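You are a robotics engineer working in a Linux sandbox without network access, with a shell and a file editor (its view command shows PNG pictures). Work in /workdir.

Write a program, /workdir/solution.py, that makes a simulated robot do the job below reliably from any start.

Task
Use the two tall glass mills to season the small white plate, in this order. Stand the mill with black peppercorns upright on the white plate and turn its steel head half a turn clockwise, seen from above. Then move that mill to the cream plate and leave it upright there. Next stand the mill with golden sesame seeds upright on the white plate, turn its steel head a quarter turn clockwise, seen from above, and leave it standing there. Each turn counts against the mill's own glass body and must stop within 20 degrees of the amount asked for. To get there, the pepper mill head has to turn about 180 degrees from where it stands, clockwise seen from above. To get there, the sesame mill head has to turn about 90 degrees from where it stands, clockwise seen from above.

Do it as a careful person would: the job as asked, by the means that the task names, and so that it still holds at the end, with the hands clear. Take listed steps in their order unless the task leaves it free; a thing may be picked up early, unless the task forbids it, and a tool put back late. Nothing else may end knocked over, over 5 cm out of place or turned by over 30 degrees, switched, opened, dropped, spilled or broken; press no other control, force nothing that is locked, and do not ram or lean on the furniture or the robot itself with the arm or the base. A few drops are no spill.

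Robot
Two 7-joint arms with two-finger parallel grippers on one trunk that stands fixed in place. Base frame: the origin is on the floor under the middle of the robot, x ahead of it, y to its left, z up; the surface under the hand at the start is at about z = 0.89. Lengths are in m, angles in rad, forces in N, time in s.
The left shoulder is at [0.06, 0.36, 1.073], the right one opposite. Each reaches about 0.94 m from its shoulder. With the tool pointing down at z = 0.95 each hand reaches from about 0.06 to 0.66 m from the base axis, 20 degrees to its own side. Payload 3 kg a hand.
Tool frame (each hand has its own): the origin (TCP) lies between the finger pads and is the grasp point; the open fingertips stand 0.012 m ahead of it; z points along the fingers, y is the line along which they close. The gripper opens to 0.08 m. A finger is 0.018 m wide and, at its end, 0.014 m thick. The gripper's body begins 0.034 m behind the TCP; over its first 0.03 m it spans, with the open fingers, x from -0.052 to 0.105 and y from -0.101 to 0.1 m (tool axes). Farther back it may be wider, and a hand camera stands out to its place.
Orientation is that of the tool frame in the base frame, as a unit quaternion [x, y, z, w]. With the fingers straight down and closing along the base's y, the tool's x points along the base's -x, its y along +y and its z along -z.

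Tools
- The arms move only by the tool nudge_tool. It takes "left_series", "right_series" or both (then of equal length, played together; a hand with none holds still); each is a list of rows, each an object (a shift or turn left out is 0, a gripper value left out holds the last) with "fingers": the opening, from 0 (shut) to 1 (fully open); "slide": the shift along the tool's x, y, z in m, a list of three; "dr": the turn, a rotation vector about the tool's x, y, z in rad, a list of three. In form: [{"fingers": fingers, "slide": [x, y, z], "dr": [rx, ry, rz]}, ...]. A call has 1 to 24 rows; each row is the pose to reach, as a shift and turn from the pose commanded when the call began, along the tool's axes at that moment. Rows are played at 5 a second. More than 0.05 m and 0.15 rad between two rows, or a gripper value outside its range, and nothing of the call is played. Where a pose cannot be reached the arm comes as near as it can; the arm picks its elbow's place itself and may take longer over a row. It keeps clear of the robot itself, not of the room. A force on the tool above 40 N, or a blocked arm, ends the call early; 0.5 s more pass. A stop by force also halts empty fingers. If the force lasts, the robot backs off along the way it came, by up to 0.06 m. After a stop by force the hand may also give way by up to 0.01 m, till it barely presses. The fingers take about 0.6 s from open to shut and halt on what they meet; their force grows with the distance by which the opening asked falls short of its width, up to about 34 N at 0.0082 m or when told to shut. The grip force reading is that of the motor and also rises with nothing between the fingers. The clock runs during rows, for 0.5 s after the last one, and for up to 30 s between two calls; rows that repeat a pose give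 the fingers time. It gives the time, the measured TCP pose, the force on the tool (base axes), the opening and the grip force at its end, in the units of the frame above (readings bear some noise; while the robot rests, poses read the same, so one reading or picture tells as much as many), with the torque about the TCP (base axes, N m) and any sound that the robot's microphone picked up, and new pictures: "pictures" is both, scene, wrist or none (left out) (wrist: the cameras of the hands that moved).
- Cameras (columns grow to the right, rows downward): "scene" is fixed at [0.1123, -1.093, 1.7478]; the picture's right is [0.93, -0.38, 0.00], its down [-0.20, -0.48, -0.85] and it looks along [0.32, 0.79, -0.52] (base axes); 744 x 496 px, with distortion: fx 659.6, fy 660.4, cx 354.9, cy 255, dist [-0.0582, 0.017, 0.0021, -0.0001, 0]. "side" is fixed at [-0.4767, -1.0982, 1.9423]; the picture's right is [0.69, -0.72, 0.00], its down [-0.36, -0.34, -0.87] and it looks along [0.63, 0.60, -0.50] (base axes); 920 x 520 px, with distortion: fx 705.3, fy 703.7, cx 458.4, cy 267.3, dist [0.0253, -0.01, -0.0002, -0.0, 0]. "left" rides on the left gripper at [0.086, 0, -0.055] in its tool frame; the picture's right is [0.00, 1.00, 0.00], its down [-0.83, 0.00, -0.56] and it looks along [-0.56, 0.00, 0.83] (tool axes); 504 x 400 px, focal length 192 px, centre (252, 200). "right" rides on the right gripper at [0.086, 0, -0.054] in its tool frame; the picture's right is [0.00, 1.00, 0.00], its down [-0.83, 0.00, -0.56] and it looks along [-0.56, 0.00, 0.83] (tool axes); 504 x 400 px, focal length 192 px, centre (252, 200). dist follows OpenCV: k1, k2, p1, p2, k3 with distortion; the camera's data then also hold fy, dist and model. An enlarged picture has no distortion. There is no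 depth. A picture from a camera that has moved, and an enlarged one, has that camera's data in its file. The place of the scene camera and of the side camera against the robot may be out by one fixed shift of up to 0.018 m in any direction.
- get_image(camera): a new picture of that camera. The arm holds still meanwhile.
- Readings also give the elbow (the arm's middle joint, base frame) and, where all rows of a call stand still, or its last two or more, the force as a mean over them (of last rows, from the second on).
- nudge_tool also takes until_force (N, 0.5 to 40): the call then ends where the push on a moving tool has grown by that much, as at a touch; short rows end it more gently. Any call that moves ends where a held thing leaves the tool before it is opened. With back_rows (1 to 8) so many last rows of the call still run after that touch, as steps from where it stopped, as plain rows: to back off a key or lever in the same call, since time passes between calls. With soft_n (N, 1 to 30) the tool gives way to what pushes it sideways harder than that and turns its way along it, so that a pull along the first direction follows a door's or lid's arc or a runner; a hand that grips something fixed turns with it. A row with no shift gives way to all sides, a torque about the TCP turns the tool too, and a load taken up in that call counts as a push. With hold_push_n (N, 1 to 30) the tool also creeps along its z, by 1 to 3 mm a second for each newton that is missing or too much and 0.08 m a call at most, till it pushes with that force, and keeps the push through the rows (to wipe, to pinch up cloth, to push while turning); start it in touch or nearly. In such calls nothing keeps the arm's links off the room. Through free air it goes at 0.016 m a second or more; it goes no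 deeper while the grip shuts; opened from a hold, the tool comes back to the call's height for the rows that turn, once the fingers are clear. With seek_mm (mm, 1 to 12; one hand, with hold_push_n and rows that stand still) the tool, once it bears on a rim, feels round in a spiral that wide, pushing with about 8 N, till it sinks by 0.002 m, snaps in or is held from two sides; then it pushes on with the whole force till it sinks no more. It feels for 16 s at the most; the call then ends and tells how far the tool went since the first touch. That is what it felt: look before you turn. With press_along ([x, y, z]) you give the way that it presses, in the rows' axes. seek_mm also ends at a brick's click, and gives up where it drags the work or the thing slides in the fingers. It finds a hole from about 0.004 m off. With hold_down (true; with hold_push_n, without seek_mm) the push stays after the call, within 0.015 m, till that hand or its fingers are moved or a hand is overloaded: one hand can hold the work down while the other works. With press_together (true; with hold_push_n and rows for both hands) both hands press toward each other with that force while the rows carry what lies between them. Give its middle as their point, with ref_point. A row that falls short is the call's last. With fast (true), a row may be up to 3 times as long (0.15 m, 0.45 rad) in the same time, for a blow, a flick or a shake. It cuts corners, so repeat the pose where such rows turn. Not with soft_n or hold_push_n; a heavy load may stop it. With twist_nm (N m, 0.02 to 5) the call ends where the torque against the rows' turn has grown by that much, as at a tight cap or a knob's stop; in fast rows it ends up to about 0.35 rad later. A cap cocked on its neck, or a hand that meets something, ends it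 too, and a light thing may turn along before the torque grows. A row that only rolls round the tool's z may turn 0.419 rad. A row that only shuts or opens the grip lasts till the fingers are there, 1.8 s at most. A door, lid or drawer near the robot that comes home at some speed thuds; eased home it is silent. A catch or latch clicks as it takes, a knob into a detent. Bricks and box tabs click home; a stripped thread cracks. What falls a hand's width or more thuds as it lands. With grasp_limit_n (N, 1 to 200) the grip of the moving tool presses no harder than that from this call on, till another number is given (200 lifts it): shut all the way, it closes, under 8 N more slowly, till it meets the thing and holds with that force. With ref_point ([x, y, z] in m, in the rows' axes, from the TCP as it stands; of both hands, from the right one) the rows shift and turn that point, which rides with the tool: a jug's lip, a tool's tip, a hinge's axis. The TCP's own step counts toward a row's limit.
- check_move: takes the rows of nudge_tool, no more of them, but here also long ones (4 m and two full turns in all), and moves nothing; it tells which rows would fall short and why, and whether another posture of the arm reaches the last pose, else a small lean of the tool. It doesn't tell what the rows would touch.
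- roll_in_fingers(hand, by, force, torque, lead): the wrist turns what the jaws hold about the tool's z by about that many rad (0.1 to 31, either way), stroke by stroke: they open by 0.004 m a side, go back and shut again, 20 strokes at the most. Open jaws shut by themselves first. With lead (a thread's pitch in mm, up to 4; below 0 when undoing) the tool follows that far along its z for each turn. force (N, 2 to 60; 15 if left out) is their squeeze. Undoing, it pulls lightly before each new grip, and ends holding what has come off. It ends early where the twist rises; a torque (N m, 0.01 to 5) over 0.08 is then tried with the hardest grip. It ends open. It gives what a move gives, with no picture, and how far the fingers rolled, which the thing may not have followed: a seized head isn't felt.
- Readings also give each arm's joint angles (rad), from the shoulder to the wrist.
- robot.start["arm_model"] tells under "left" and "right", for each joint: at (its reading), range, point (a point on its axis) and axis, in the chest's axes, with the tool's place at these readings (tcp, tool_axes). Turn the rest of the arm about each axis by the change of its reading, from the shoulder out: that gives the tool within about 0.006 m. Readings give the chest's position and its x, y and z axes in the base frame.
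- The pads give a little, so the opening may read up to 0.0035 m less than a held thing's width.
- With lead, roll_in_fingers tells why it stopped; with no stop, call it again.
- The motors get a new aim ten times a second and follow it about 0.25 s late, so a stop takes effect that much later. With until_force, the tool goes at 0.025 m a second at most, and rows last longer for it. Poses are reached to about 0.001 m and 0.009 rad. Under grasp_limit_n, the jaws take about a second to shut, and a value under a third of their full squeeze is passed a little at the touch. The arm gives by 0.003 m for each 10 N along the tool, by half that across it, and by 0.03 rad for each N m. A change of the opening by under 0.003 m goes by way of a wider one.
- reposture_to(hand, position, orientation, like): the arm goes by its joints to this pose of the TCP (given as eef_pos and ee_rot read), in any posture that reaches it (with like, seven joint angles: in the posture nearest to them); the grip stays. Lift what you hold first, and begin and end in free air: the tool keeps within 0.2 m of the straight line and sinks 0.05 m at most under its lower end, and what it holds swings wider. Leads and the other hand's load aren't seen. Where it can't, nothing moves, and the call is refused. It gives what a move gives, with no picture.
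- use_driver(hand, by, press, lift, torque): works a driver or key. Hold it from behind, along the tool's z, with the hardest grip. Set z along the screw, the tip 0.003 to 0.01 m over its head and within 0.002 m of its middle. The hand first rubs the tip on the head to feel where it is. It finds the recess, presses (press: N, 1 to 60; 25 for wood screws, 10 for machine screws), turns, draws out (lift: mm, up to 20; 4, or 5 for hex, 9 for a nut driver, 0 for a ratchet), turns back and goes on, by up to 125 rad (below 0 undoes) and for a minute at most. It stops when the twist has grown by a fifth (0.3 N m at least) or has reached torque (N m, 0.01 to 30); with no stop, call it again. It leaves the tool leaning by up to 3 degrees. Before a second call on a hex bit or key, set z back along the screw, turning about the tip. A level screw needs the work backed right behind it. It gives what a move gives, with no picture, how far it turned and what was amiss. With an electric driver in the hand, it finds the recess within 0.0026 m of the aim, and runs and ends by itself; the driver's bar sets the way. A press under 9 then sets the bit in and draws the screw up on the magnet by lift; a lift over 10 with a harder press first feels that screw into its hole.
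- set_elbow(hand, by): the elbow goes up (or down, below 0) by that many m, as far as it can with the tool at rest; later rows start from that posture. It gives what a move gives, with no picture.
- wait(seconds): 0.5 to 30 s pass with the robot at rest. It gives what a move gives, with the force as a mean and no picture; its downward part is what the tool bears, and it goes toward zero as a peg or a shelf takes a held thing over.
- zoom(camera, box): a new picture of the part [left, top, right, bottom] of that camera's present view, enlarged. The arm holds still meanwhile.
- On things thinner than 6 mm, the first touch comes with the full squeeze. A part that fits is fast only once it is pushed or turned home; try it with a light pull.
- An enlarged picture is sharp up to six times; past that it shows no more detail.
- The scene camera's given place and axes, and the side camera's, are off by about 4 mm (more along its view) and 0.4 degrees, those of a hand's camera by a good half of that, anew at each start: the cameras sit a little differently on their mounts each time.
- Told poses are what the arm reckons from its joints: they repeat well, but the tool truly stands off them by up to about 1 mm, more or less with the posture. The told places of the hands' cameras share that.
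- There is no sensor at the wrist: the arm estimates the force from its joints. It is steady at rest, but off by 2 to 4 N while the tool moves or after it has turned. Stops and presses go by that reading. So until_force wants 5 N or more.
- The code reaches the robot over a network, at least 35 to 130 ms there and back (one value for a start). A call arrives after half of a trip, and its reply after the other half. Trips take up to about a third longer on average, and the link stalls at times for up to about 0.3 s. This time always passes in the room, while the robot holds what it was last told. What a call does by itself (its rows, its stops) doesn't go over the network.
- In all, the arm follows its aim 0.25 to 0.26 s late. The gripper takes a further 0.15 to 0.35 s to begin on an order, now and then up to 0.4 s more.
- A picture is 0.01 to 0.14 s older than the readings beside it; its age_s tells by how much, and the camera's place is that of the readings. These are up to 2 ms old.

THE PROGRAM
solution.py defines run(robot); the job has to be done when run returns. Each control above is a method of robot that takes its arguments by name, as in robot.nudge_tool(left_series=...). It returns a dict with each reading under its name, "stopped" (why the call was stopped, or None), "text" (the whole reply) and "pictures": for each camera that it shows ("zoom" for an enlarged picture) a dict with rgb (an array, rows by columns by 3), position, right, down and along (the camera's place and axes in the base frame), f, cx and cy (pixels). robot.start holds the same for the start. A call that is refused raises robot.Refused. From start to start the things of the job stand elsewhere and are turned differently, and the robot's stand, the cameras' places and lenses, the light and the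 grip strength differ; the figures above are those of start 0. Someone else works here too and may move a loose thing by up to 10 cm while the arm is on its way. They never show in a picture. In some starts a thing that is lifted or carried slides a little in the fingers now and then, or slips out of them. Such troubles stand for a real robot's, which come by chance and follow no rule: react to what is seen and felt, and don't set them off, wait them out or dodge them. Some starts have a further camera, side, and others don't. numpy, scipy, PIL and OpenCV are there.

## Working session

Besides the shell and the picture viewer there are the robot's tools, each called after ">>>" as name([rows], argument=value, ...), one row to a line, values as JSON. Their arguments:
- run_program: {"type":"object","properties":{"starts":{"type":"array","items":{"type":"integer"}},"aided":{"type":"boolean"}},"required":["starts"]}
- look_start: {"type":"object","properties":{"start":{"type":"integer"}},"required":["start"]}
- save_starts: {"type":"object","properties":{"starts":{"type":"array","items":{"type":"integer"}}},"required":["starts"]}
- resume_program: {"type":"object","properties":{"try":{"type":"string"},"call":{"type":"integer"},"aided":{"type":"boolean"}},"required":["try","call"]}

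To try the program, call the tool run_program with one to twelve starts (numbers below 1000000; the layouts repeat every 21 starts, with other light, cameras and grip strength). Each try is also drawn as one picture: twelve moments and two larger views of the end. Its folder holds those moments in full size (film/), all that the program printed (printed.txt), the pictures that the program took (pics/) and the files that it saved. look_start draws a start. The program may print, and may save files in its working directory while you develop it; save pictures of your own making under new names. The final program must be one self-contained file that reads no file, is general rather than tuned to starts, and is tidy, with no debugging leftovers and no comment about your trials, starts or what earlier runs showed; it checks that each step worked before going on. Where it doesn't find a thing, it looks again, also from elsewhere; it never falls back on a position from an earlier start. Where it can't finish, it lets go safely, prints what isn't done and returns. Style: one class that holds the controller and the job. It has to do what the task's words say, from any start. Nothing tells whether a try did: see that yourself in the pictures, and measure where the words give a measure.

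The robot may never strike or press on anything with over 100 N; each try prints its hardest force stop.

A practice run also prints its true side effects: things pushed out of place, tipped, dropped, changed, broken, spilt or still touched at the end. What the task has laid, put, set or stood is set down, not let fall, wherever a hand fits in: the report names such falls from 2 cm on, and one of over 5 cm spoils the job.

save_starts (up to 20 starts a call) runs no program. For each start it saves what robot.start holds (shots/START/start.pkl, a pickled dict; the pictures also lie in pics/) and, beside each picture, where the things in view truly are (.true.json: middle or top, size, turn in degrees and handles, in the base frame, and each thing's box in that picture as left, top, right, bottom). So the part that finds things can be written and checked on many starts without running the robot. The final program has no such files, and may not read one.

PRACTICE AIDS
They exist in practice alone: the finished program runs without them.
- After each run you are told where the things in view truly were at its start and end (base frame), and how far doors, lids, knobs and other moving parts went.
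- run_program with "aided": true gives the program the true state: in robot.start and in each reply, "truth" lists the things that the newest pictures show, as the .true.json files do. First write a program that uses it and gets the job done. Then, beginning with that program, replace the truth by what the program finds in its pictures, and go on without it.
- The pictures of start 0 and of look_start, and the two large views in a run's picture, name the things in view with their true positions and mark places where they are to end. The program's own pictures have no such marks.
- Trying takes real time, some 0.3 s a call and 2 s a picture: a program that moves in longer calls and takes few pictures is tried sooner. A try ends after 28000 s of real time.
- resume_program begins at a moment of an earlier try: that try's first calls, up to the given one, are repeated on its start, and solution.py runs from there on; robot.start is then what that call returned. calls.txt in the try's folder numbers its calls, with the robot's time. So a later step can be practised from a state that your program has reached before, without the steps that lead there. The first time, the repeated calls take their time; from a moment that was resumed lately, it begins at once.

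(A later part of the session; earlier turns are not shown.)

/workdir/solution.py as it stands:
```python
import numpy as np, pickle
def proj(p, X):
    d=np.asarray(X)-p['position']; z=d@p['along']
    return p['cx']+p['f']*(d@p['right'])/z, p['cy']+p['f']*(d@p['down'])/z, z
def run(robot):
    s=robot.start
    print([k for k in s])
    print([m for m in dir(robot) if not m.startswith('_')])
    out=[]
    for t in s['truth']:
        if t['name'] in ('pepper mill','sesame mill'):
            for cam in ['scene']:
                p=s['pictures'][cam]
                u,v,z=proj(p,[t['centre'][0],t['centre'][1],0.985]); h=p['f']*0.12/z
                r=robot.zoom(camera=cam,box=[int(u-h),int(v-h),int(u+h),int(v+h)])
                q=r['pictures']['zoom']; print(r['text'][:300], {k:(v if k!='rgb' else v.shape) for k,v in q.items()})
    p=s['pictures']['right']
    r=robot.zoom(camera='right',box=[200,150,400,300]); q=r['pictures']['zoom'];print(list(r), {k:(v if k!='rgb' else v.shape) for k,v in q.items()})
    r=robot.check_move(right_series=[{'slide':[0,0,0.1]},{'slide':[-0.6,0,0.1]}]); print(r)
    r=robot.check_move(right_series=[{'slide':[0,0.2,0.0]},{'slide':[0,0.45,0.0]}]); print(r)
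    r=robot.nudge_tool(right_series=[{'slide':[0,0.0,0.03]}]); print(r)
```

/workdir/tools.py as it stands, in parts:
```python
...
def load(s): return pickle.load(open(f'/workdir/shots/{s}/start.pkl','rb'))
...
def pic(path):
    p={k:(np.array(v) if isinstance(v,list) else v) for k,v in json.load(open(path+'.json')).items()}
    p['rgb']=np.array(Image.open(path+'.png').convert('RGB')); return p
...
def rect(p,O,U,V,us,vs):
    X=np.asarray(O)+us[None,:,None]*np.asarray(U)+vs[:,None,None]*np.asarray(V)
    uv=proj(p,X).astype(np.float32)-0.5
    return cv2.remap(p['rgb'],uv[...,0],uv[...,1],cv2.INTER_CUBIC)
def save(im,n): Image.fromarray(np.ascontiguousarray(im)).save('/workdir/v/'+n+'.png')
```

View /workdir/v/mill.png

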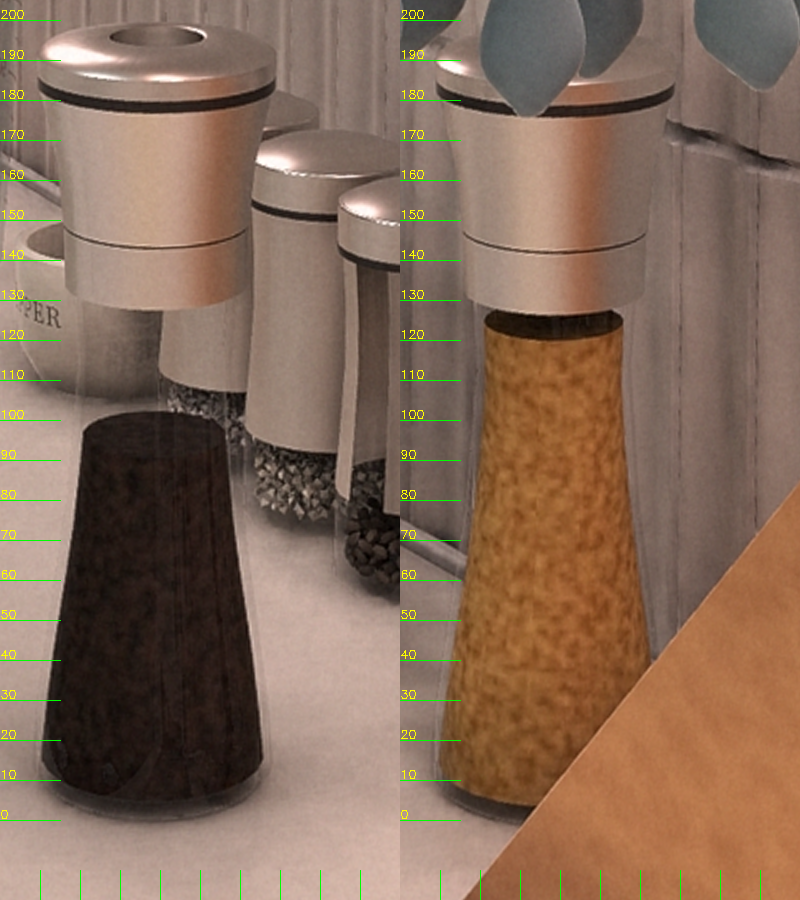

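```bash
cd /workdir; python3 -c "
from tools import *
ims=[]
for s,c in ((0,'right'),(10,'left')):
    p=load(s)['pictures'][c]
    ys=np.arange(0.7,-0.6,-0.00125); xs=np.arange(1.05,0.1,-0.00125)
    im=rect(p,[0,0,0.89],[0,1,0],[1,0,0],ys,xs)
    for y in np.arange(-0.5,0.7,0.1):
        u=int((0.7-y)/0.00125); cv2.putText(im,'%.1f'%y,(u-10,750),0,0.45,(255,255,0),1)
        for x in np.arange(0.2,1.05,0.1):
            v=int((1.05-x)/0.00125); cv2.drawMarker(im,(u,v),(0,255,0),0,7); cv2.putText(im,'%.1f'%x,(0,v),0,0.45,(255,255,0),1)
    ims.append(im)
save(np.vstack(ims),'top')
"
```

```text
(no output)
```

View /workdir/v/top.png

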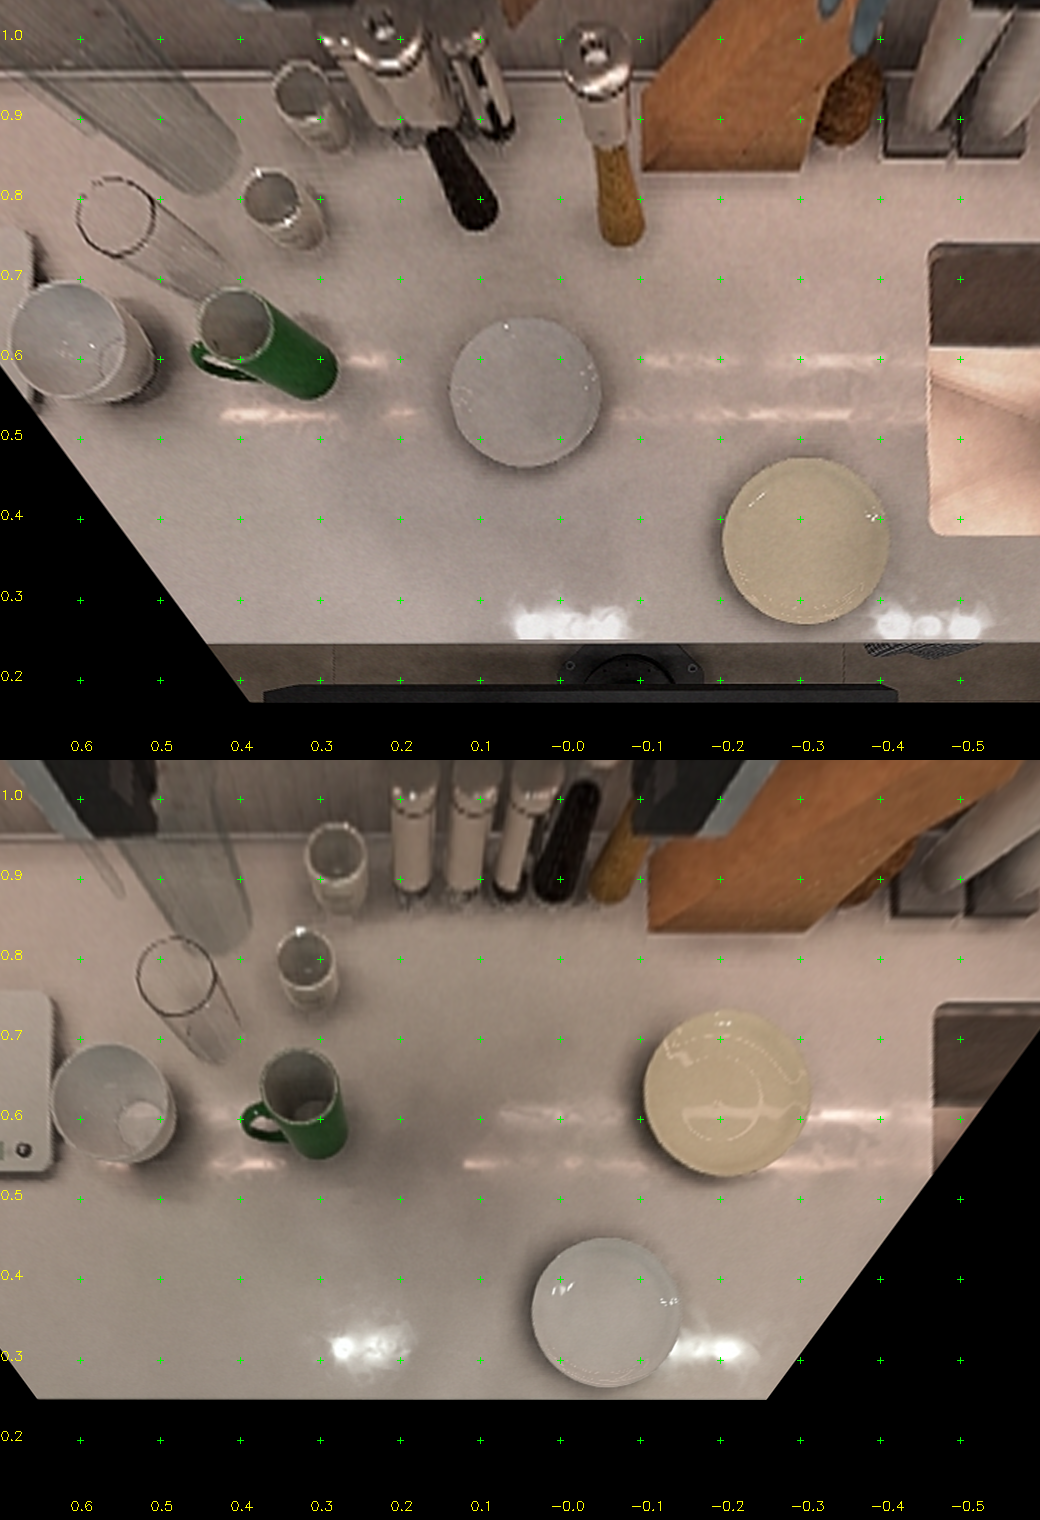

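```bash
cd /workdir; cat >> tools.py <<'E'
def ray(p,u,v):
    x=(u-p['cx'])/p['f']; y=(v-p['cy'])/p.get('fy',p['f'])
    if 'dist' in p:
        x,y=cv2.undistortPoints(np.array([[[x,y]]],float),np.eye(3),np.array(p['dist']))[0,0]
    d=p['along']+x*p['right']+y*p['down']; return d/np.linalg.norm(d)
E
python3 -c "
from tools import *
A=[];b=[]
for s,pts in ((0,[(505,73),(744,190)]),(6,[(120,50),(240,25)]),(3,[(600,120),(744,238)]),(20,[(120,195),(300,103)]),(16,[(500,42),(740,80)]),(4,[(450,70),(720,340)])):
    p=load(s)['pictures']['scene']
    for u,v in pts:
        d=ray(p,u,v); n=np.array([-d[2],d[0]]); n/=np.linalg.norm(n); A.append(n); b.append(n@p['position'][[0,2]])
x=np.linalg.lstsq(np.array(A),np.array(b),rcond=None)[0]; print(x,(np.array(A)@x-b).round(3))
for s in range(21):
    P=load(s)['pictures']; print(s,P['scene']['position'],P['side']['position'],P['left']['f'])
"
cat > kin.py <<'E'
import numpy as np
from scipy.spatial.transform import Rotation as Rot
def rod(a,t):
    K=np.array([[0,-a[2],a[1]],[a[2],0,-a[0]],[-a[1],a[0],0]]); return np.eye(3)+np.sin(t)*K+(1-np.cos(t))*K@K
class Arm:
    def __init__(s,start,hand):
        m=start['arm_model'][hand]; c=np.array(start['chest position'])
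        s.at=np.array(m['at']); s.rng=np.array(m['range']); s.pt=np.array(m['point'])+c; s.ax=np.array(m['axis']); s.ax/=np.linalg.norm(s.ax,axis=1)[:,None]
        s.tcp=np.array(m['tcp'])+c; s.R=np.array(m['tool_axes']).T
    def fk(s,q):
        R=np.eye(3); t=np.zeros(3); P=[];A=[]
        for i in range(7):
            P.append(R@s.pt[i]+t); A.append(R@s.ax[i])
            Ri=rod(s.ax[i],q[i]-s.at[i]); t=t+R@(s.pt[i]-Ri@s.pt[i]); R=R@Ri
        return R@s.tcp+t,R@s.R,np.array(P),np.array(A)
E
python3 -c "
from tools import *; from kin import *
np.set_printoptions(precision=4,suppress=True)
for h in ('left','right'):
    a=Arm(load(0),h); print(*a.fk(np.zeros(7)),sep='\n')
"
```

```text
[0.60044336 1.51563713] [ 0.002  0.003 -0.009 -0.002 -0.004 -0.003  0.013  0.003  0.003  0.
 -0.002 -0.003]
0 [ 0.1123 -1.093   1.7478] [-0.4767 -1.0982  1.9423] 191.8
1 [ 0.1425 -0.7811  1.6305] [0.3224 0.7189 1.629 ] 191.8
2 [ 0.146  -0.8232  2.0262] [0.3742 0.5542 1.7793] 191.8
3 [ 0.3131 -0.6464  1.7292] [ 0.0478 -1.2795  2.0708] 191.8
4 [ 0.2412 -0.9806  1.8851] [0.6059 1.0967 1.3805] 191.8
5 [ 0.3584 -0.8489  1.284 ] [ 0.1439 -1.5594  1.3919] 191.8
6 [0.2453 0.5849 1.6088] [0.0113 1.191  1.9834] 191.8
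7 [ 0.121  -0.7626  1.6366] [-0.2241 -1.3056  2.022 ] 191.8
8 [0.3266 0.5961 1.6957] [ 0.4633 -0.7244  1.6518] 191.8
9 [ 0.1525 -0.6509  1.7356] [0.2108 0.4276 1.7339] 191.8
10 [ 0.2244 -0.722   1.6961] [0.1525 0.8702 1.904 ] 191.8
11 [ 0.1976 -0.7746  1.8154] [0.1625 0.6108 1.8137] 191.8
12 [0.2923 0.5541 1.6555] [0.1226 1.1553 2.0705] 191.8
13 [ 0.2454 -0.5416  1.7742] [0.4678 0.5886 1.7727] 191.8
14 [ 0.2087 -0.8062  1.5975] [-0.0415 -1.4049  1.9735] 191.8
15 [0.2593 0.5654 1.6599] [-0.044   1.1017  2.0874] 191.8
16 [-0.0057 -0.6017  1.6344] [ 0.713  -0.9472  1.3638] 191.8
17 [0.2832 0.5524 1.6524] [ 0.0019 -0.5804  1.6515] 191.8
18 [ 0.2948 -0.7559  1.6607] [0.401  0.5727 1.6607] 191.8
19 [ 0.0971 -0.5121  1.7203] [0.3266 0.506  1.7186] 191.8
20 [-0.2057  1.1762  1.9806] [0.1201 0.6114 1.6105] 191.8
[-0.0282  0.3599  1.9798]
[[ 1.      0.0002 -0.0001]
 [-0.0002  1.     -0.    ]
 [ 0.0001  0.      1.    ]]
[[ 0.06    0.3599  1.0729]
 [ 0.06    0.3599  1.0729]
 [ 0.0599  0.3599  1.3889]
 [ 0.1425  0.3599  1.3888]
 [ 0.0599  0.3599  1.7728]
 [ 0.0599  0.3599  1.7728]
 [-0.0281  0.3599  1.8798]]
[[ 0.      0.     -1.    ]
 [ 0.      1.      0.    ]
 [ 0.      0.     -1.    ]
 [ 0.0001  1.     -0.    ]
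 [ 0.      0.     -1.    ]
 [ 0.0002  1.      0.    ]
 [ 0.0001  0.     -1.    ]]
[-0.0279 -0.3601  1.9799]
[[ 1.      0.0001 -0.0001]
 [-0.0001  1.     -0.    ]
 [ 0.0001  0.      1.    ]]
[[ 0.06   -0.3601  1.0729]
 [ 0.06   -0.3601  1.0729]
 [ 0.06   -0.3601  1.3889]
 [ 0.1425 -0.36    1.3889]
 [ 0.0601 -0.3601  1.7729]
 [ 0.0601 -0.3601  1.7729]
 [-0.0279 -0.36    1.8799]]
[[ 0.      0.      1.    ]
 [ 0.0001  1.      0.    ]
 [ 0.      0.      1.    ]
 [ 0.0001  1.      0.    ]
 [-0.      0.0001  1.    ]
 [ 0.0001  1.     -0.    ]
 [-0.0001 -0.      1.    ]]
```

```bash
cd /workdir; cat > base.py <<'E'
import numpy as np, pickle
from scipy.spatial.transform import Rotation as Rot
LOG=open('log.txt','w')
def log(*a): print(*a,file=LOG,flush=True)
np.set_printoptions(precision=4,suppress=True,linewidth=200)
def proj(p, X):
    d=np.asarray(X)-p['position']; z=d@p['along']
    return p['cx']+p['f']*(d@p['right'])/z, p['cy']+p['f']*(d@p['down'])/z, z
def ori(yaw,pitch,up=False):
    y,p=np.radians([yaw,pitch]); z=np.array([np.cos(y)*np.cos(p),np.sin(y)*np.cos(p),-np.sin(p)]); Y=np.array([-np.sin(y),np.cos(y),0])*(-1 if up else 1)
    return np.c_[np.cross(Y,z),Y,z]
class B:
    def __init__(s,robot):
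        s.robot=robot; s.r=robot.start; s.cmd={}; s.sync()
    def pose(s,h): return np.array(s.r[h+'_eef_pos']),Rot.from_quat(s.r[h+'_ee_rot']).as_matrix()
    def sync(s):
        for h in('left','right'): s.cmd[h]=s.pose(h)
    def rep(s,h,tag=''):
        r=s.r; log(tag,h,r['time'],r['stopped'],r[h+'_eef_pos'],'F',r[h+'_contact_force'],'M',r[h+'_moment'],'w',r[h+'_width'],r[h+'_grasp_force'],'q',r[h+'_joint angles'],[ (k,r[k]) for k in r if not k.startswith(('left_','right_','chest','truth','pict','text','time','stopped','left joints','right joints'))])
    def go(s,h,p=None,R=None,f=None,step=0.03,ang=0.12,**kw):
        p0,R0=s.cmd[h]; p=p0 if p is None else np.array(p,float); R=R0 if R is None else R
        w=Rot.from_matrix(R0.T@R).as_rotvec(); n=int(max(1,np.ceil(np.linalg.norm(p-p0)/step),np.ceil(np.linalg.norm(w)/ang)))
        path=[(p0+(p-p0)*k/n,R0@Rot.from_rotvec(w*k/n).as_matrix()) for k in range(1,n+1)]
        for i in range(0,n,24):
            a,A=s.cmd[h]; rows=[]
            for b,Bm in path[i:i+24]:
                row={'slide':(A.T@(b-a)).tolist(),'dr':Rot.from_matrix(A.T@Bm).as_rotvec().tolist()}
                if f is not None: row['fingers']=f
                rows.append(row)
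            s.r=s.robot.nudge_tool(**{h+'_series':rows},**kw); s.cmd[h]=(b,Bm); s.rep(h,'go')
            if s.r['stopped'] or np.linalg.norm(s.pose(h)[0]-b)>0.004: s.sync(); return False
        return True
    def repo(s,h,p,R,like=None):
        kw={} if like is None else {'like':[float(x) for x in like]}
        try: s.r=s.robot.reposture_to(hand=h,position=[float(x) for x in p],orientation=Rot.from_matrix(R).as_quat().tolist(),**kw)
        except s.robot.Refused as e: log('refused',e); return False
        s.rep(h,'repo'); s.sync(); return True
    def check(s,h,p,R):
        a,A=s.cmd[h]
        return s.robot.check_move(**{h+'_series':[{'slide':(A.T@(np.array(p)-a)).tolist(),'dr':Rot.from_matrix(A.T@R).as_rotvec().tolist()}]})['text']
    def zoom(s,cam,X,size):
        p=s.robot.start['pictures'][cam]; u,v,z=proj(p,X); h=p['f']*size/z; H,W=p['rgb'].shape[:2]
        return s.robot.zoom(camera=cam,box=[max(0,int(u-h)),max(0,int(v-h)),min(W,int(u+h)),min(H,int(v+h))])
    def tr(s,name): return [t for t in s.r['truth'] if t['name']==name]
E
cat > exp.py <<'E'
def run(robot):
    b=B(robot); h='right'
    b.go('left',[0.3,0.4,1.35])
    c=robot.start['pictures']['scene']['position']; P=np.array([0.45,-0.1,c[2]-0.04]); yaw=np.degrees(np.arctan2(P[1]-c[1],P[0]-c[0]))
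    out=[]
    for y,f in ((yaw-90,1),(yaw,1),(yaw,0.6)):
        b.go(h,P,ori(y,90),f=f); b.zoom('scene',P+[0,0,0.07],0.11); out.append(b.pose(h))
    pickle.dump(out,open('poses.pkl','wb'))
E
cat base.py exp.py > solution.py
```

```text
(no output)
```

>>> run_program(starts=[5], aided=true)

```text
start 5: the program ran to its end; ended at 10 s after 7 calls; force stops 0; side effects: none; picture: runs/004_start5/film.png
truly, at the start (base frame, m): pepper mill middle [0.756, -0.021, 0.959], turned 74.0 degrees; side plate middle [0.531, 0.125, 0.9], turned -169.0 degrees; pepper mill head middle [0.756, -0.021, 1.053], turned to 0.0 degrees (shut 0.0, open 360.0); side plate middle [0.615, -0.206, 0.9], turned -13.0 degrees; sesame mill middle [0.89, -0.056, 0.959], turned -90.0 degrees; sesame mill head middle [0.89, -0.056, 1.053], turned to -0.0 degrees (shut 0.0, open 360.0); rubber glove middle [0.74, -0.299, 1.285], its own corners [[0.672, -0.261, 1.217], [0.675, -0.28, 1.226], [0.799, -0.334, 1.149], [0.775, -0.307, 1.449]], 15% lying open; cotton glove middle [0.735, -0.184, 1.342], its own corners [[0.681, -0.134, 1.339], [0.697, -0.165, 1.267], [0.772, -0.226, 1.265], [0.761, -0.197, 1.436]], 22% lying open; rubber glove middle [0.762, -0.286, 1.285], its own corners [[0.696, -0.244, 1.217], [0.727, -0.279, 1.448], [0.826, -0.311, 1.149], [0.805, -0.293, 1.234]], 16% lying open; rubber glove loop middle [0.744, -0.293, 1.46], turned -91.0 degrees; rubber glove loop middle [0.758, -0.293, 1.46], turned -91.0 degrees; cotton glove middle [0.767, -0.18, 1.342], its own corners [[0.73, -0.138, 1.265], [0.741, -0.167, 1.436], [0.821, -0.23, 1.339], [0.805, -0.199, 1.267]], 23% lying open; cotton glove loop middle [0.744, -0.182, 1.447], turned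 -91.0 degrees; cotton glove loop middle [0.758, -0.182, 1.447], turned -91.0 degrees; palm scrubber middle [0.754, -0.113, 1.352], turned -150.0 degrees; ladle middle [0.743, 0.136, 1.326], turned -38.0 degrees
truly, at the end (base frame, m): pepper mill middle [0.756, -0.021, 0.959], turned 74.0 degrees; side plate middle [0.531, 0.125, 0.9], turned -169.0 degrees; pepper mill head middle [0.756, -0.021, 1.053], turned to 0.0 degrees (shut 0.0, open 360.0); side plate middle [0.615, -0.206, 0.9], turned -13.0 degrees; sesame mill middle [0.89, -0.056, 0.959], turned -90.0 degrees; sesame mill head middle [0.89, -0.056, 1.053], turned to -0.0 degrees (shut 0.0, open 360.0); wooden spatula middle [0.745, -0.045, 1.285], turned -38.0 degrees; palm scrubber middle [0.736, -0.082, 1.36], turned -150.0 degrees; cotton glove middle [0.735, -0.184, 1.342], its own corners [[0.681, -0.134, 1.339], [0.697, -0.165, 1.267], [0.772, -0.226, 1.265], [0.761, -0.197, 1.436]], 22% lying open; palm scrubber middle [0.754, -0.113, 1.352], turned -150.0 degrees; wide turner middle [0.746, 0.006, 1.32], turned -38.0 degrees; narrow turner middle [0.744, 0.051, 1.327], turned -38.0 degrees; cotton glove middle [0.767, -0.18, 1.342], its own corners [[0.73, -0.138, 1.265], [0.741, -0.167, 1.436], [0.821, -0.23, 1.339], [0.805, -0.199, 1.267]], 23% lying open; rubber glove middle [0.74, -0.299, 1.285], its own corners [[0.672, -0.261, 1.217], [0.675, -0.28, 1.226], [0.799, -0.334, 1.149], [0.775, -0.307, 1.449]], 15% lying open; serving spoon middle [0.746, 0.099, 1.323], turned -38.0 degrees; rubber glove middle [0.762, -0.286, 1.285], its own corners [[0.696, -0.244, 1.217], [0.727, -0.279, 1.448], [0.826, -0.311, 1.149], [0.805, -0.293, 1.234]], 16% lying open
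truly, parts that move: pepper mill head turns from 0 (shut) to 360 (open) degrees: 0 at the start, 0 to 0 on the way, 0 at the end; sesame mill head turns from 0 (shut) to 360 (open) degrees: -0 at the start, -0 to -0 on the way, -0 at the end
```

```bash
cd /workdir; cat runs/004_start5/log.txt; python3 -c "
from tools import *
ims=[]; P=pickle.load(open('runs/004_start5/poses.pkl','rb'))
for i,ax in ((0,0),(1,1),(2,1)):
    p=pic('runs/004_start5/pics/00%d_zoom'%(i+1)); c,R=P[i]
    im=rect(p,c,R[:,ax],R[:,2],np.arange(-325,325)*0.0004,np.arange(-450,75)*0.0004)
    for k in range(-18,3,2):
        for j in range(-12,13,2): cv2.drawMarker(im,(325+j*25,450+k*25),(0,255,0),0,5); cv2.putText(im,str(j*10),(315+j*25,520),0,0.4,(255,255,0),1)
        cv2.putText(im,str(k*10),(0,450+k*25-3),0,0.4,(255,255,0),1)
    ims.append(im)
save(np.hstack(ims),'hand')
"
```

```text
go left 2.4 None [0.3005, 0.3996, 1.35] F [0.2, 0.2, -0.7] M [-0.04, 0.03, 0.07] w 0.0801 0.0 q [0.101, -0.84, -0.119, 2.046, -0.091, 1.93, -0.01] []
go right 4.7 None [0.4499, -0.0999, 1.2439] F [-1.5, -1.1, 1.6] M [0.1, -0.12, 0.14] w 0.0801 0.0 q [0.187, -0.3, 0.337, 1.93, 0.099, 1.497, 0.623] []
go right 8.2 None [0.4501, -0.1, 1.2438] F [-1.6, -1.9, -0.7] M [0.18, -0.11, -0.07] w 0.0801 0.0 q [0.379, -0.283, 0.176, 1.929, 0.051, 1.497, -0.902] []
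go right 9.5 None [0.4502, -0.1001, 1.2438] F [-1.5, -2.5, 0.0] M [0.23, -0.09, -0.09] w 0.048 0.1 q [0.379, -0.283, 0.178, 1.929, 0.051, 1.497, -0.901] []Traceback (most recent call last):
  File "<string>", line 5, in <module>
    p=pic('runs/004_start5/pics/00%d_zoom'%(i+1)); c,R=P[i]
  File "/workdir/tools.py", line 12, in pic
    p={k:(np.array(v) if isinstance(v,list) else v) for k,v in json.load(open(path+'.json')).items()}
                                                                         ~~~~^^^^^^^^^^^^^^
FileNotFoundError: [Errno 2] No such file or directory: 'runs/004_start5/pics/001_zoom.json'
```

View /workdir/v/hand.png

```text
The path /workdir/v/hand.png does not exist. Please provide a valid path.
```

```bash
cd /workdir; python3 -c "
from tools import *
ims=[]; P=pickle.load(open('runs/004_start5/poses.pkl','rb')); F=sorted(glob.glob('runs/004_start5/pics/*zoom.png'))
for i,ax in ((0,0),(1,1),(2,1)):
    p=pic(F[i][:-4]); c,R=P[i]
    im=rect(p,c,R[:,ax],R[:,2],np.arange(-325,325)*0.0004,np.arange(-450,75)*0.0004)
    for k in range(-18,3,2):
        for j in range(-12,13,2): cv2.drawMarker(im,(325+j*25,450+k*25),(0,255,0),0,5); cv2.putText(im,str(j*10),(315+j*25,520),0,0.4,(255,255,0),1)
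        cv2.putText(im,str(k*10),(0,450+k*25-3),0,0.4,(255,255,0),1)
    ims.append(im)
save(np.hstack(ims),'hand')
"
```

```text
(no output)
```

View /workdir/v/hand.png

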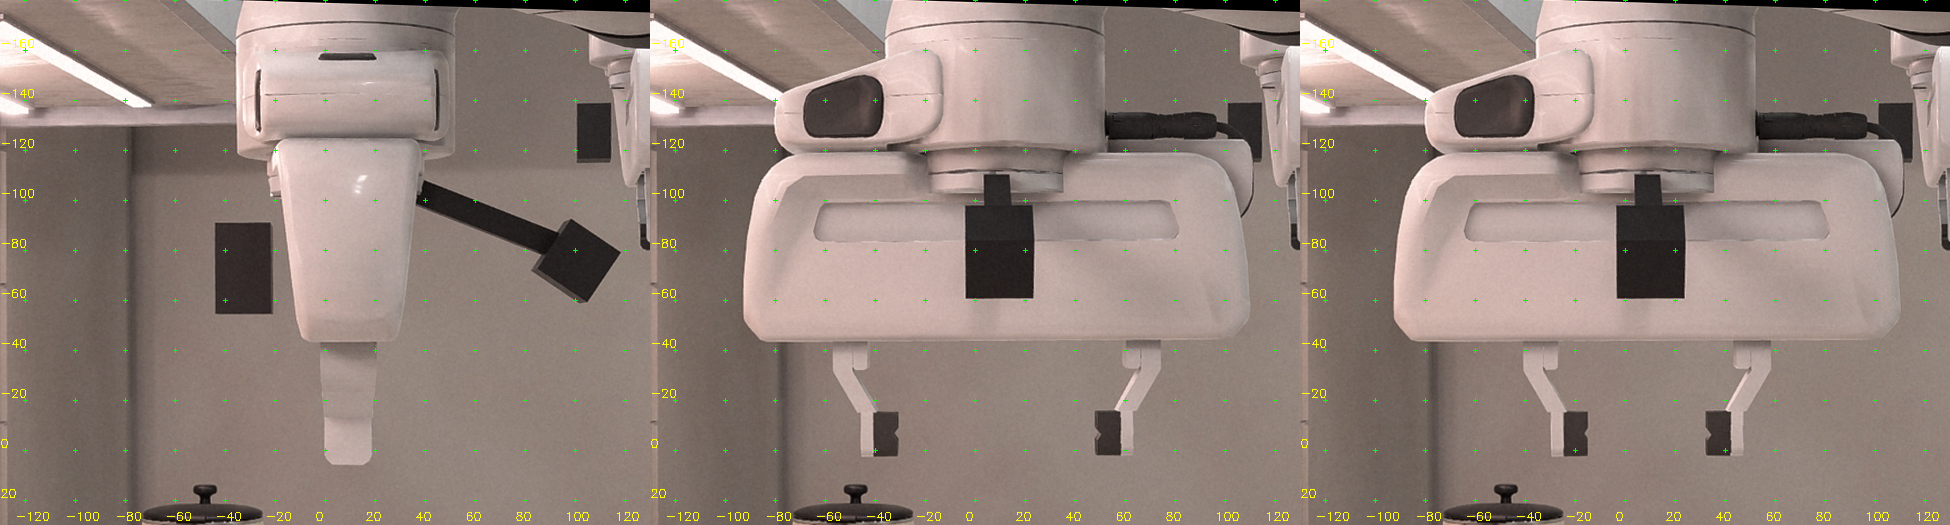

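```bash
cd /workdir; cat > exp.py <<'E'
def st(b,tag):
    log(tag,[(t['name'][:6],t['centre'],t.get('yaw'),t.get('tilt'),t.get('now'),t.get('foot_top_z')) for t in b.r['truth'] if 'pepper' in t['name'] or (t['name']=='side plate' and t['size'][0]<0.19)])
def run(robot):
    b=B(robot); h='right'
    b.go('left',[0.3,0.4,1.35])
    m=np.array([0.705,-0.038,0]); w=np.array([0.468,-0.128,0]); Z=np.array([0,0,1.])
    b.go(h,[0.55,-0.1,1.13]); b.go(h,m+Z*1.11); b.go(h,m+Z*1.065,step=0.01); b.go(h,f=0); st(b,'grip')
    b.r=robot.wait(seconds=0.5); b.rep(h,'wait')
    b.go(h,m+Z*1.10,step=0.01); b.r=robot.wait(seconds=0.5); b.rep(h,'wait'); b.go(h,w+Z*1.10,step=0.02,pictures='scene'); st(b,'over')
    b.go(h,w+Z*1.06,step=0.002,until_force=5); st(b,'down')
    b.go(h,f=1); st(b,'open');  b.go(h,f=0); st(b,'shut')
    for k in range(1,4):
        b.go(h,R=ori(-10*k,90),ang=0.06); st(b,'turn')
    for k,F in enumerate((5,10,20,30)):
        b.r=robot.nudge_tool(right_series=[{'slide':[0,0,0]}]*6+[{'dr':[0,0,np.radians(4*i)]} for i in range(1,6)],hold_push_n=F); b.rep(h,'push'); st(b,'push%d'%F)
    b.sync(); b.go(h,f=1); st(b,'open'); b.go(h,w+Z*1.15,pictures='both'); st(b,'up')
E
cat base.py exp.py > solution.py
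```

```text
(no output)
```

>>> run_program(starts=[7], aided=true)

```text
start 7: the program ran to its end; ended at 45 s after 22 calls; force stops 0; side effects: pepper mill was let fall 3 cm into its place; picture: runs/005_start7/film.png
truly, at the start (base frame, m): pepper mill middle [0.705, -0.038, 0.959], turned 26.0 degrees; side plate middle [0.468, -0.128, 0.9], turned -132.0 degrees; pepper mill head middle [0.705, -0.038, 1.053], turned to 0.0 degrees (shut 0.0, open 360.0); side plate middle [0.748, -0.265, 0.9], turned 85.0 degrees; sesame mill middle [0.831, -0.059, 0.959], turned -12.0 degrees; sesame mill head middle [0.831, -0.059, 1.053], turned to 0.0 degrees (shut 0.0, open 360.0); cotton glove middle [0.785, -0.184, 1.342], its own corners [[0.731, -0.134, 1.339], [0.747, -0.165, 1.267], [0.822, -0.226, 1.265], [0.811, -0.197, 1.436]], 22% lying open; rubber glove middle [0.79, -0.299, 1.285], its own corners [[0.722, -0.261, 1.217], [0.725, -0.28, 1.226], [0.849, -0.334, 1.149], [0.825, -0.307, 1.449]], 15% lying open; ladle middle [0.793, 0.136, 1.326], turned -38.0 degrees; cotton glove loop middle [0.794, -0.182, 1.447], turned -91.0 degrees; rubber glove loop middle [0.794, -0.293, 1.46], turned -91.0 degrees; serving spoon middle [0.796, 0.099, 1.323], turned -38.0 degrees; rubber glove middle [0.812, -0.286, 1.285], its own corners [[0.746, -0.244, 1.217], [0.777, -0.279, 1.448], [0.876, -0.311, 1.149], [0.855, -0.293, 1.234]], 16% lying open; cotton glove middle [0.817, -0.18, 1.342], its own corners [[0.78, -0.138, 1.265], [0.791, -0.167, 1.436], [0.871, -0.23, 1.339], [0.855, -0.199, 1.267]], 23% lying open; palm scrubber middle [0.786, -0.082, 1.36], turned -150.0 degrees; rubber glove loop middle [0.808, -0.293, 1.46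], turned -91.0 degrees
truly, at the end (base frame, m): pepper mill middle [0.589, -0.059, 0.959], turned 34.0 degrees; side plate middle [0.459, -0.227, 0.9], turned -126.0 degrees; pepper mill head middle [0.589, -0.059, 1.053], turned to 0.0 degrees (shut 0.0, open 360.0); side plate middle [0.748, -0.265, 0.9], turned 85.0 degrees; sesame mill middle [0.831, -0.059, 0.959], turned -12.0 degrees; sesame mill head middle [0.831, -0.059, 1.053], turned to 0.0 degrees (shut 0.0, open 360.0); wooden spatula middle [0.795, -0.045, 1.285], turned -38.0 degrees; palm scrubber middle [0.786, -0.082, 1.36], turned -150.0 degrees; cotton glove middle [0.785, -0.184, 1.342], its own corners [[0.731, -0.134, 1.339], [0.747, -0.165, 1.267], [0.822, -0.226, 1.265], [0.811, -0.197, 1.436]], 22% lying open; wide turner middle [0.796, 0.006, 1.32], turned -38.0 degrees; palm scrubber middle [0.804, -0.113, 1.352], turned -150.0 degrees; rubber glove middle [0.79, -0.299, 1.285], its own corners [[0.722, -0.261, 1.217], [0.725, -0.28, 1.226], [0.849, -0.334, 1.149], [0.825, -0.307, 1.449]], 15% lying open; rubber glove middle [0.812, -0.286, 1.285], its own corners [[0.746, -0.244, 1.217], [0.777, -0.279, 1.448], [0.876, -0.311, 1.149], [0.855, -0.293, 1.234]], 16% lying open; cotton glove middle [0.817, -0.18, 1.342], its own corners [[0.78, -0.138, 1.265], [0.791, -0.167, 1.436], [0.871, -0.23, 1.339], [0.855, -0.199, 1.267]], 23% lying open; narrow turner middle [0.794, 0.051, 1.327], turned -38.0 degrees; serving spoon middle [0.796, 0.099, 1.323], turned -38.0 degrees
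truly, parts that move: pepper mill head turns from 0 (shut) to 360 (open) degrees: 0 at the start, 0 to 0 on the way, 0 at the end; sesame mill head turns from 0 (shut) to 360 (open) degrees: 0 at the start, 0 to 0 on the way, 0 at the end
```

```bash
cd /workdir; cat $(ls -d runs/* | tail -1)/log.txt
```

```text
go left 2.6 None [0.3002, 0.3997, 1.3497] F [0.7, 0.8, 0.4] M [-0.04, -0.04, -0.11] w 0.08 0.0 q [0.119, -0.841, -0.126, 2.046, -0.098, 1.93, -0.002] []
go right 5.2 None [0.5492, -0.1, 1.1302] F [-0.3, 0.0, -1.1] M [-0.01, 0.01, 0.03] w 0.08 0.1 q [0.22, -0.017, 0.267, 1.936, 0.003, 1.223, 0.485] []
go right 6.9 None [0.7043, -0.0386, 1.1099] F [0.6, -0.1, 0.9] M [-0.05, 0.1, -0.08] w 0.08 0.0 q [0.298, 0.583, 0.246, 1.152, -0.136, 1.422, 0.525] []
go right 8.5 None [0.7049, -0.0381, 1.065] F [-0.4, -1.2, 1.3] M [0.02, -0.02, -0.06] w 0.08 0.0 q [0.293, 0.583, 0.243, 1.267, -0.138, 1.307, 0.531] []
go right 10.2 None [0.7047, -0.0378, 1.0649] F [-1.1, -0.9, 0.8] M [0.05, -0.08, -0.09] w 0.0584 21.2 q [0.293, 0.583, 0.243, 1.267, -0.138, 1.307, 0.531] []
grip [('pepper', [0.705, -0.039, 0.96], 26.0, 0, None, [0.89, 1.029]), ('side p', [0.468, -0.128, 0.9], -132.0, 0, None, [0.89, 0.91]), ('pepper', [0.705, -0.039, 1.053], None, None, 0.0, None), ('pepper', [0.933, 0.067, 0.938], -90.0, 0, None, [0.89, 0.986])]
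wait right 11.3 None [0.7047, -0.0378, 1.0649] F [-1.0, -1.0, 0.7] M [0.06, -0.07, -0.09] w 0.0584 21.2 q [0.293, 0.583, 0.243, 1.267, -0.138, 1.307, 0.531] []
go right 12.6 None [0.7051, -0.0381, 1.0991] F [-1.8, -0.4, -2.4] M [-0.09, -0.03, -0.14] w 0.0584 20.7 q [0.3, 0.581, 0.243, 1.182, -0.134, 1.395, 0.525] []
wait right 13.7 None [0.7051, -0.0381, 1.0994] F [-0.1, -1.0, -1.9] M [-0.04, 0.13, -0.14] w 0.0584 20.7 q [0.3, 0.581, 0.243, 1.182, -0.134, 1.395, 0.525] []
go right 16.6 stopped in row 12 (right hand): the held thing left the tool; the commanded pose is now the measured one [0.5212, -0.1094, 1.1] F [0.2, -2.2, -0.1] M [0.18, 0.03, -0.14] w 0.0 16.4 q [0.227, -0.093, 0.262, 2.101, 0.031, 1.124, 0.473] []
over [('pepper', [0.589, -0.061, 0.96], 33.0, 2, None, [0.89, 1.031]), ('side p', [0.468, -0.128, 0.9], -132.0, 0, None, [0.89, 0.91]), ('pepper', [0.587, -0.064, 1.054], None, None, 0.0, None)]
go right 22.0 None [0.4855, -0.1208, 1.0716] F [0.5, 1.3, -1.2] M [0.01, -0.02, 0.14] w 0.0 16.3 q [0.236, -0.185, 0.264, 2.272, 0.059, 1.042, 0.464] []
go right 24.7 None [0.4686, -0.1271, 1.0595] F [0.1, 0.0, 0.5] M [-0.14, 0.1, -0.04] w 0.0 16.6 q [0.243, -0.229, 0.264, 2.349, 0.075, 1.009, 0.459] []
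down [('pepper', [0.589, -0.059, 0.959], 34.0, 0, None, [0.89, 1.029]), ('side p', [0.468, -0.128, 0.9], -132.0, 0, None, [0.89, 0.91]), ('pepper', [0.589, -0.059, 1.053], None, None, 0.0, None)]
go right 26.3 None [0.4687, -0.1272, 1.0596] F [-0.6, 0.4, 0.5] M [-0.17, 0.02, -0.05] w 0.08 0.0 q [0.243, -0.229, 0.264, 2.347, 0.073, 1.009, 0.459] []
open [('pepper', [0.589, -0.059, 0.959], 34.0, 0, None, [0.89, 1.029]), ('side p', [0.468, -0.128, 0.9], -132.0, 0, None, [0.89, 0.91]), ('pepper', [0.589, -0.059, 1.053], None, None, 0.0, None)]
go right 27.9 None [0.4687, -0.1272, 1.0596] F [-0.5, 0.2, 0.2] M [-0.15, 0.04, -0.06] w 0.0 16.2 q [0.243, -0.229, 0.264, 2.347, 0.073, 1.009, 0.459] []
shut [('pepper', [0.589, -0.059, 0.959], 34.0, 0, None, [0.89, 1.029]), ('side p', [0.468, -0.128, 0.9], -132.0, 0, None, [0.89, 0.91]), ('pepper', [0.589, -0.059, 1.053], None, None, 0.0, None)]
go right 29.1 None [0.4682, -0.1268, 1.0593] F [-0.6, -0.8, 0.4] M [0.0, 0.06, -0.06] w 0.0 15.9 q [0.223, -0.225, 0.283, 2.344, 0.073, 1.018, 0.635] []
turn [('pepper', [0.589, -0.059, 0.959], 34.0, 0, None, [0.89, 1.029]), ('side p', [0.468, -0.128, 0.9], -132.0, 0, None, [0.89, 0.91]), ('pepper', [0.589, -0.059, 1.053], None, None, 0.0, None)]
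go right 30.2 None [0.4685, -0.1272, 1.0592] F [0.4, 0.0, 1.5] M [-0.06, 0.13, -0.12] w 0.0 16.5 q [0.206, -0.227, 0.298, 2.344, 0.079, 1.018, 0.805] []
turn [('pepper', [0.589, -0.059, 0.959], 34.0, 0, None, [0.89, 1.029]), ('side p', [0.468, -0.128, 0.9], -132.0, 0, None, [0.89, 0.91]), ('pepper', [0.589, -0.059, 1.053], None, None, 0.0, None)]
go right 31.4 None [0.4683, -0.127, 1.0592] F [-1.2, -0.4, -0.6] M [-0.03, 0.03, -0.08] w 0.0 16.5 q [0.188, -0.229, 0.318, 2.344, 0.084, 1.018, 0.977] []
turn [('pepper', [0.589, -0.059, 0.959], 34.0, 0, None, [0.89, 1.029]), ('side p', [0.468, -0.128, 0.9], -132.0, 0, None, [0.89, 0.91]), ('pepper', [0.589, -0.059, 1.053], None, None, 0.0, None)]
push right 34.2 None [0.4687, -0.1268, 1.0462] F [-0.2, -1.2, 0.6] M [-0.02, 0.12, 0.02] w 0.0 16.8 q [0.154, -0.213, 0.354, 2.361, 0.087, 0.983, 1.326] []
push5 [('pepper', [0.589, -0.059, 0.959], 34.0, 0, None, [0.89, 1.029]), ('side p', [0.468, -0.128, 0.9], -132.0, 0, None, [0.89, 0.91]), ('pepper', [0.589, -0.059, 1.053], None, None, 0.0, None)]
push right 37.0 None [0.4682, -0.1274, 1.0177] F [-0.6, -1.4, 1.1] M [0.15, -0.03, -0.02] w 0.0 16.4 q [0.12, -0.178, 0.391, 2.403, 0.086, 0.906, 1.679] []
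push10 [('pepper', [0.589, -0.059, 0.959], 34.0, 0, None, [0.89, 1.029]), ('side p', [0.468, -0.128, 0.9], -132.0, 0, None, [0.89, 0.91]), ('pepper', [0.589, -0.059, 1.053], None, None, 0.0, None)]
push right 39.8 None [0.4685, -0.1268, 0.9708] F [-1.1, -0.4, 2.1] M [-0.03, 0.01, -0.21] w 0.0 16.2 q [0.094, -0.093, 0.424, 2.45, 0.054, 0.782, 2.054] []
push20 [('pepper', [0.589, -0.059, 0.959], 34.0, 0, None, [0.89, 1.029]), ('side p', [0.461, -0.208, 0.9], -127.0, 0, None, [0.89, 0.91]), ('pepper', [0.589, -0.059, 1.053], None, None, 0.0, None)]
push right 41.7 None [0.4679, -0.1276, 0.9353] F [-1.4, -0.8, 1.7] M [0.15, -0.13, -0.1] w 0.0 16.1 q [0.091, -0.017, 0.428, 2.48, 0.012, 0.682, 2.084] [('right hand out of reach, approached as far as the arm can', 'row 7 (row 7: joint 7 at its end (1 is at the shoulder); short by 0.0 m and 0.07 rad)')]
push30 [('pepper', [0.589, -0.059, 0.959], 34.0, 0, None, [0.89, 1.029]), ('side p', [0.459, -0.227, 0.9], -126.0, 0, None, [0.89, 0.91]), ('pepper', [0.589, -0.059, 1.053], None, None, 0.0, None)]
go right 43.1 None [0.4678, -0.1276, 0.9354] F [-2.0, -0.9, 1.0] M [0.14, -0.18, -0.13] w 0.08 0.1 q [0.091, -0.017, 0.428, 2.48, 0.012, 0.682, 2.084] []
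open [('pepper', [0.589, -0.059, 0.959], 34.0, 0, None, [0.89, 1.029]), ('side p', [0.459, -0.227, 0.9], -126.0, 0, None, [0.89, 0.91]), ('pepper', [0.589, -0.059, 1.053], None, None, 0.0, None)]
go right 45.3 None [0.4675, -0.1277, 1.1503] F [-1.1, -0.9, 1.4] M [0.01, -0.08, -0.13] w 0.08 0.1 q [0.098, -0.305, 0.375, 2.169, 0.115, 1.264, 1.997] []
up [('pepper', [0.589, -0.059, 0.959], 34.0, 0, None, [0.89, 1.029]), ('side p', [0.459, -0.227, 0.9], -126.0, 0, None, [0.89, 0.91]), ('pepper', [0.589, -0.059, 1.053], None, None, 0.0, None)]
```

```bash
cd /workdir; head -10 runs/005_start7/calls.txt; cat > exp.py <<'E'
def st(b,tag):
    log(tag,[(t['centre'],t.get('yaw'),t.get('tilt'),t.get('now'),t.get('foot_top_z')) for t in b.r['truth'] if 'pepper mill' in t['name'] or (t['name']=='side plate' and t['size'][0]<0.19)])
def run(robot):
    b=B(robot); h='right'
    m=np.array([0.589,-0.059,0]); w=np.array([0.468,-0.128,0]); Z=np.array([0,0,1.])
    b.go(h,[0.52,-0.11,1.12],f=1); b.go(h,m+Z*1.11); b.go(h,m+Z*1.065,step=0.01); b.go(h,f=0); st(b,'grip')
    b.go(h,m+Z*1.09,step=0.01); b.go(h,w+Z*1.09,step=0.02,pictures='scene'); st(b,'over')
    b.go(h,w+Z*1.06,step=0.002,until_force=5); st(b,'down')
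    b.go(h,f=1); st(b,'open');  b.go(h,f=0); st(b,'shut')
    b.go(h,R=ori(-20,90),ang=0.06); st(b,'turn')
    for k,F in enumerate((5,10,20,30)):
        b.r=robot.nudge_tool(right_series=[{'slide':[0,0,0]}]*6+[{'dr':[0,0,np.radians(3*i)]} for i in range(1,6)],hold_push_n=F); b.rep(h,'push'); st(b,'push%d'%F)
    b.sync(); b.go(h,f=1); st(b,'open'); b.go(h,w+Z*1.15,pictures='both'); st(b,'up')
E
cat base.py exp.py > solution.py
```

```text
1 2.6 s nudge_tool
2 5.2 s nudge_tool
3 6.9 s nudge_tool
4 8.5 s nudge_tool
5 10.2 s nudge_tool
6 11.3 s wait
7 12.6 s nudge_tool
8 13.7 s wait
9 16.6 s nudge_tool
10 22.0 s nudge_tool
```

>>> resume_program(try="005_start7", call=9, aided=true)

```text
start 7: the program ran to its end; ended at 49 s after 16 calls; force stops 0; side effects: none; picture: runs/006_start7/film.png
truly, at the start (base frame, m): pepper mill middle [0.705, -0.038, 0.959], turned 26.0 degrees; side plate middle [0.468, -0.128, 0.9], turned -132.0 degrees; pepper mill head middle [0.705, -0.038, 1.053], turned to 0.0 degrees (shut 0.0, open 360.0); side plate middle [0.748, -0.265, 0.9], turned 85.0 degrees; sesame mill middle [0.831, -0.059, 0.959], turned -12.0 degrees; sesame mill head middle [0.831, -0.059, 1.053], turned to 0.0 degrees (shut 0.0, open 360.0); cotton glove middle [0.785, -0.184, 1.342], its own corners [[0.731, -0.134, 1.339], [0.747, -0.165, 1.267], [0.822, -0.226, 1.265], [0.811, -0.197, 1.436]], 22% lying open; rubber glove middle [0.79, -0.299, 1.285], its own corners [[0.722, -0.261, 1.217], [0.725, -0.28, 1.226], [0.849, -0.334, 1.149], [0.825, -0.307, 1.449]], 15% lying open; ladle middle [0.793, 0.136, 1.326], turned -38.0 degrees; cotton glove loop middle [0.794, -0.182, 1.447], turned -91.0 degrees; rubber glove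 loop middle [0.794, -0.293, 1.46], turned -91.0 degrees; serving spoon middle [0.796, 0.099, 1.323], turned -38.0 degrees; rubber glove middle [0.812, -0.286, 1.285], its own corners [[0.746, -0.244, 1.217], [0.777, -0.279, 1.448], [0.876, -0.311, 1.149], [0.855, -0.293, 1.234]], 16% lying open; cotton glove middle [0.817, -0.18, 1.342], its own corners [[0.78, -0.138, 1.265], [0.791, -0.167, 1.436], [0.871, -0.23, 1.339], [0.855, -0.199, 1.267]], 23% lying open; palm scrubber middle [0.786, -0.082, 1.36], turned -150.0 degrees; rubber glove loop middle [0.808, -0.293, 1.46], turned -91.0 degrees
truly, at the end (base frame, m): pepper mill middle [0.47, -0.126, 0.966], turned -8.0 degrees; side plate middle [0.468, -0.128, 0.9], turned -132.0 degrees; pepper mill head middle [0.47, -0.126, 1.059], turned to -38.7 degrees (shut 0.0, open 360.0); side plate middle [0.748, -0.265, 0.9], turned 85.0 degrees; sesame mill middle [0.831, -0.059, 0.959], turned -12.0 degrees; sesame mill head middle [0.831, -0.059, 1.053], turned to 0.0 degrees (shut 0.0, open 360.0); wooden spatula middle [0.795, -0.045, 1.285], turned -38.0 degrees; palm scrubber middle [0.786, -0.082, 1.36], turned -150.0 degrees; cotton glove middle [0.785, -0.184, 1.342], its own corners [[0.731, -0.134, 1.339], [0.747, -0.165, 1.267], [0.822, -0.226, 1.265], [0.811, -0.197, 1.436]], 22% lying open; wide turner middle [0.796, 0.006, 1.32], turned -38.0 degrees; palm scrubber middle [0.804, -0.113, 1.352], turned -150.0 degrees; rubber glove middle [0.79, -0.299, 1.285], its own corners [[0.722, -0.261, 1.217], [0.725, -0.28, 1.226], [0.849, -0.334, 1.149], [0.825, -0.307, 1.449]], 15% lying open; rubber glove middle [0.812, -0.286, 1.285], its own corners [[0.746, -0.244, 1.217], [0.777, -0.279, 1.448],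 [0.876, -0.311, 1.149], [0.855, -0.293, 1.234]], 16% lying open; cotton glove middle [0.817, -0.18, 1.342], its own corners [[0.78, -0.138, 1.265], [0.791, -0.167, 1.436], [0.871, -0.23, 1.339], [0.855, -0.199, 1.267]], 23% lying open; narrow turner middle [0.794, 0.051, 1.327], turned -38.0 degrees; serving spoon middle [0.796, 0.099, 1.323], turned -38.0 degrees
truly, parts that move: pepper mill head turns from 0 (shut) to 360 (open) degrees: 0 at the start, -38.7 to 0 on the way, -38.7 at the end; sesame mill head turns from 0 (shut) to 360 (open) degrees: 0 at the start, 0 to 0 on the way, 0 at the end
```

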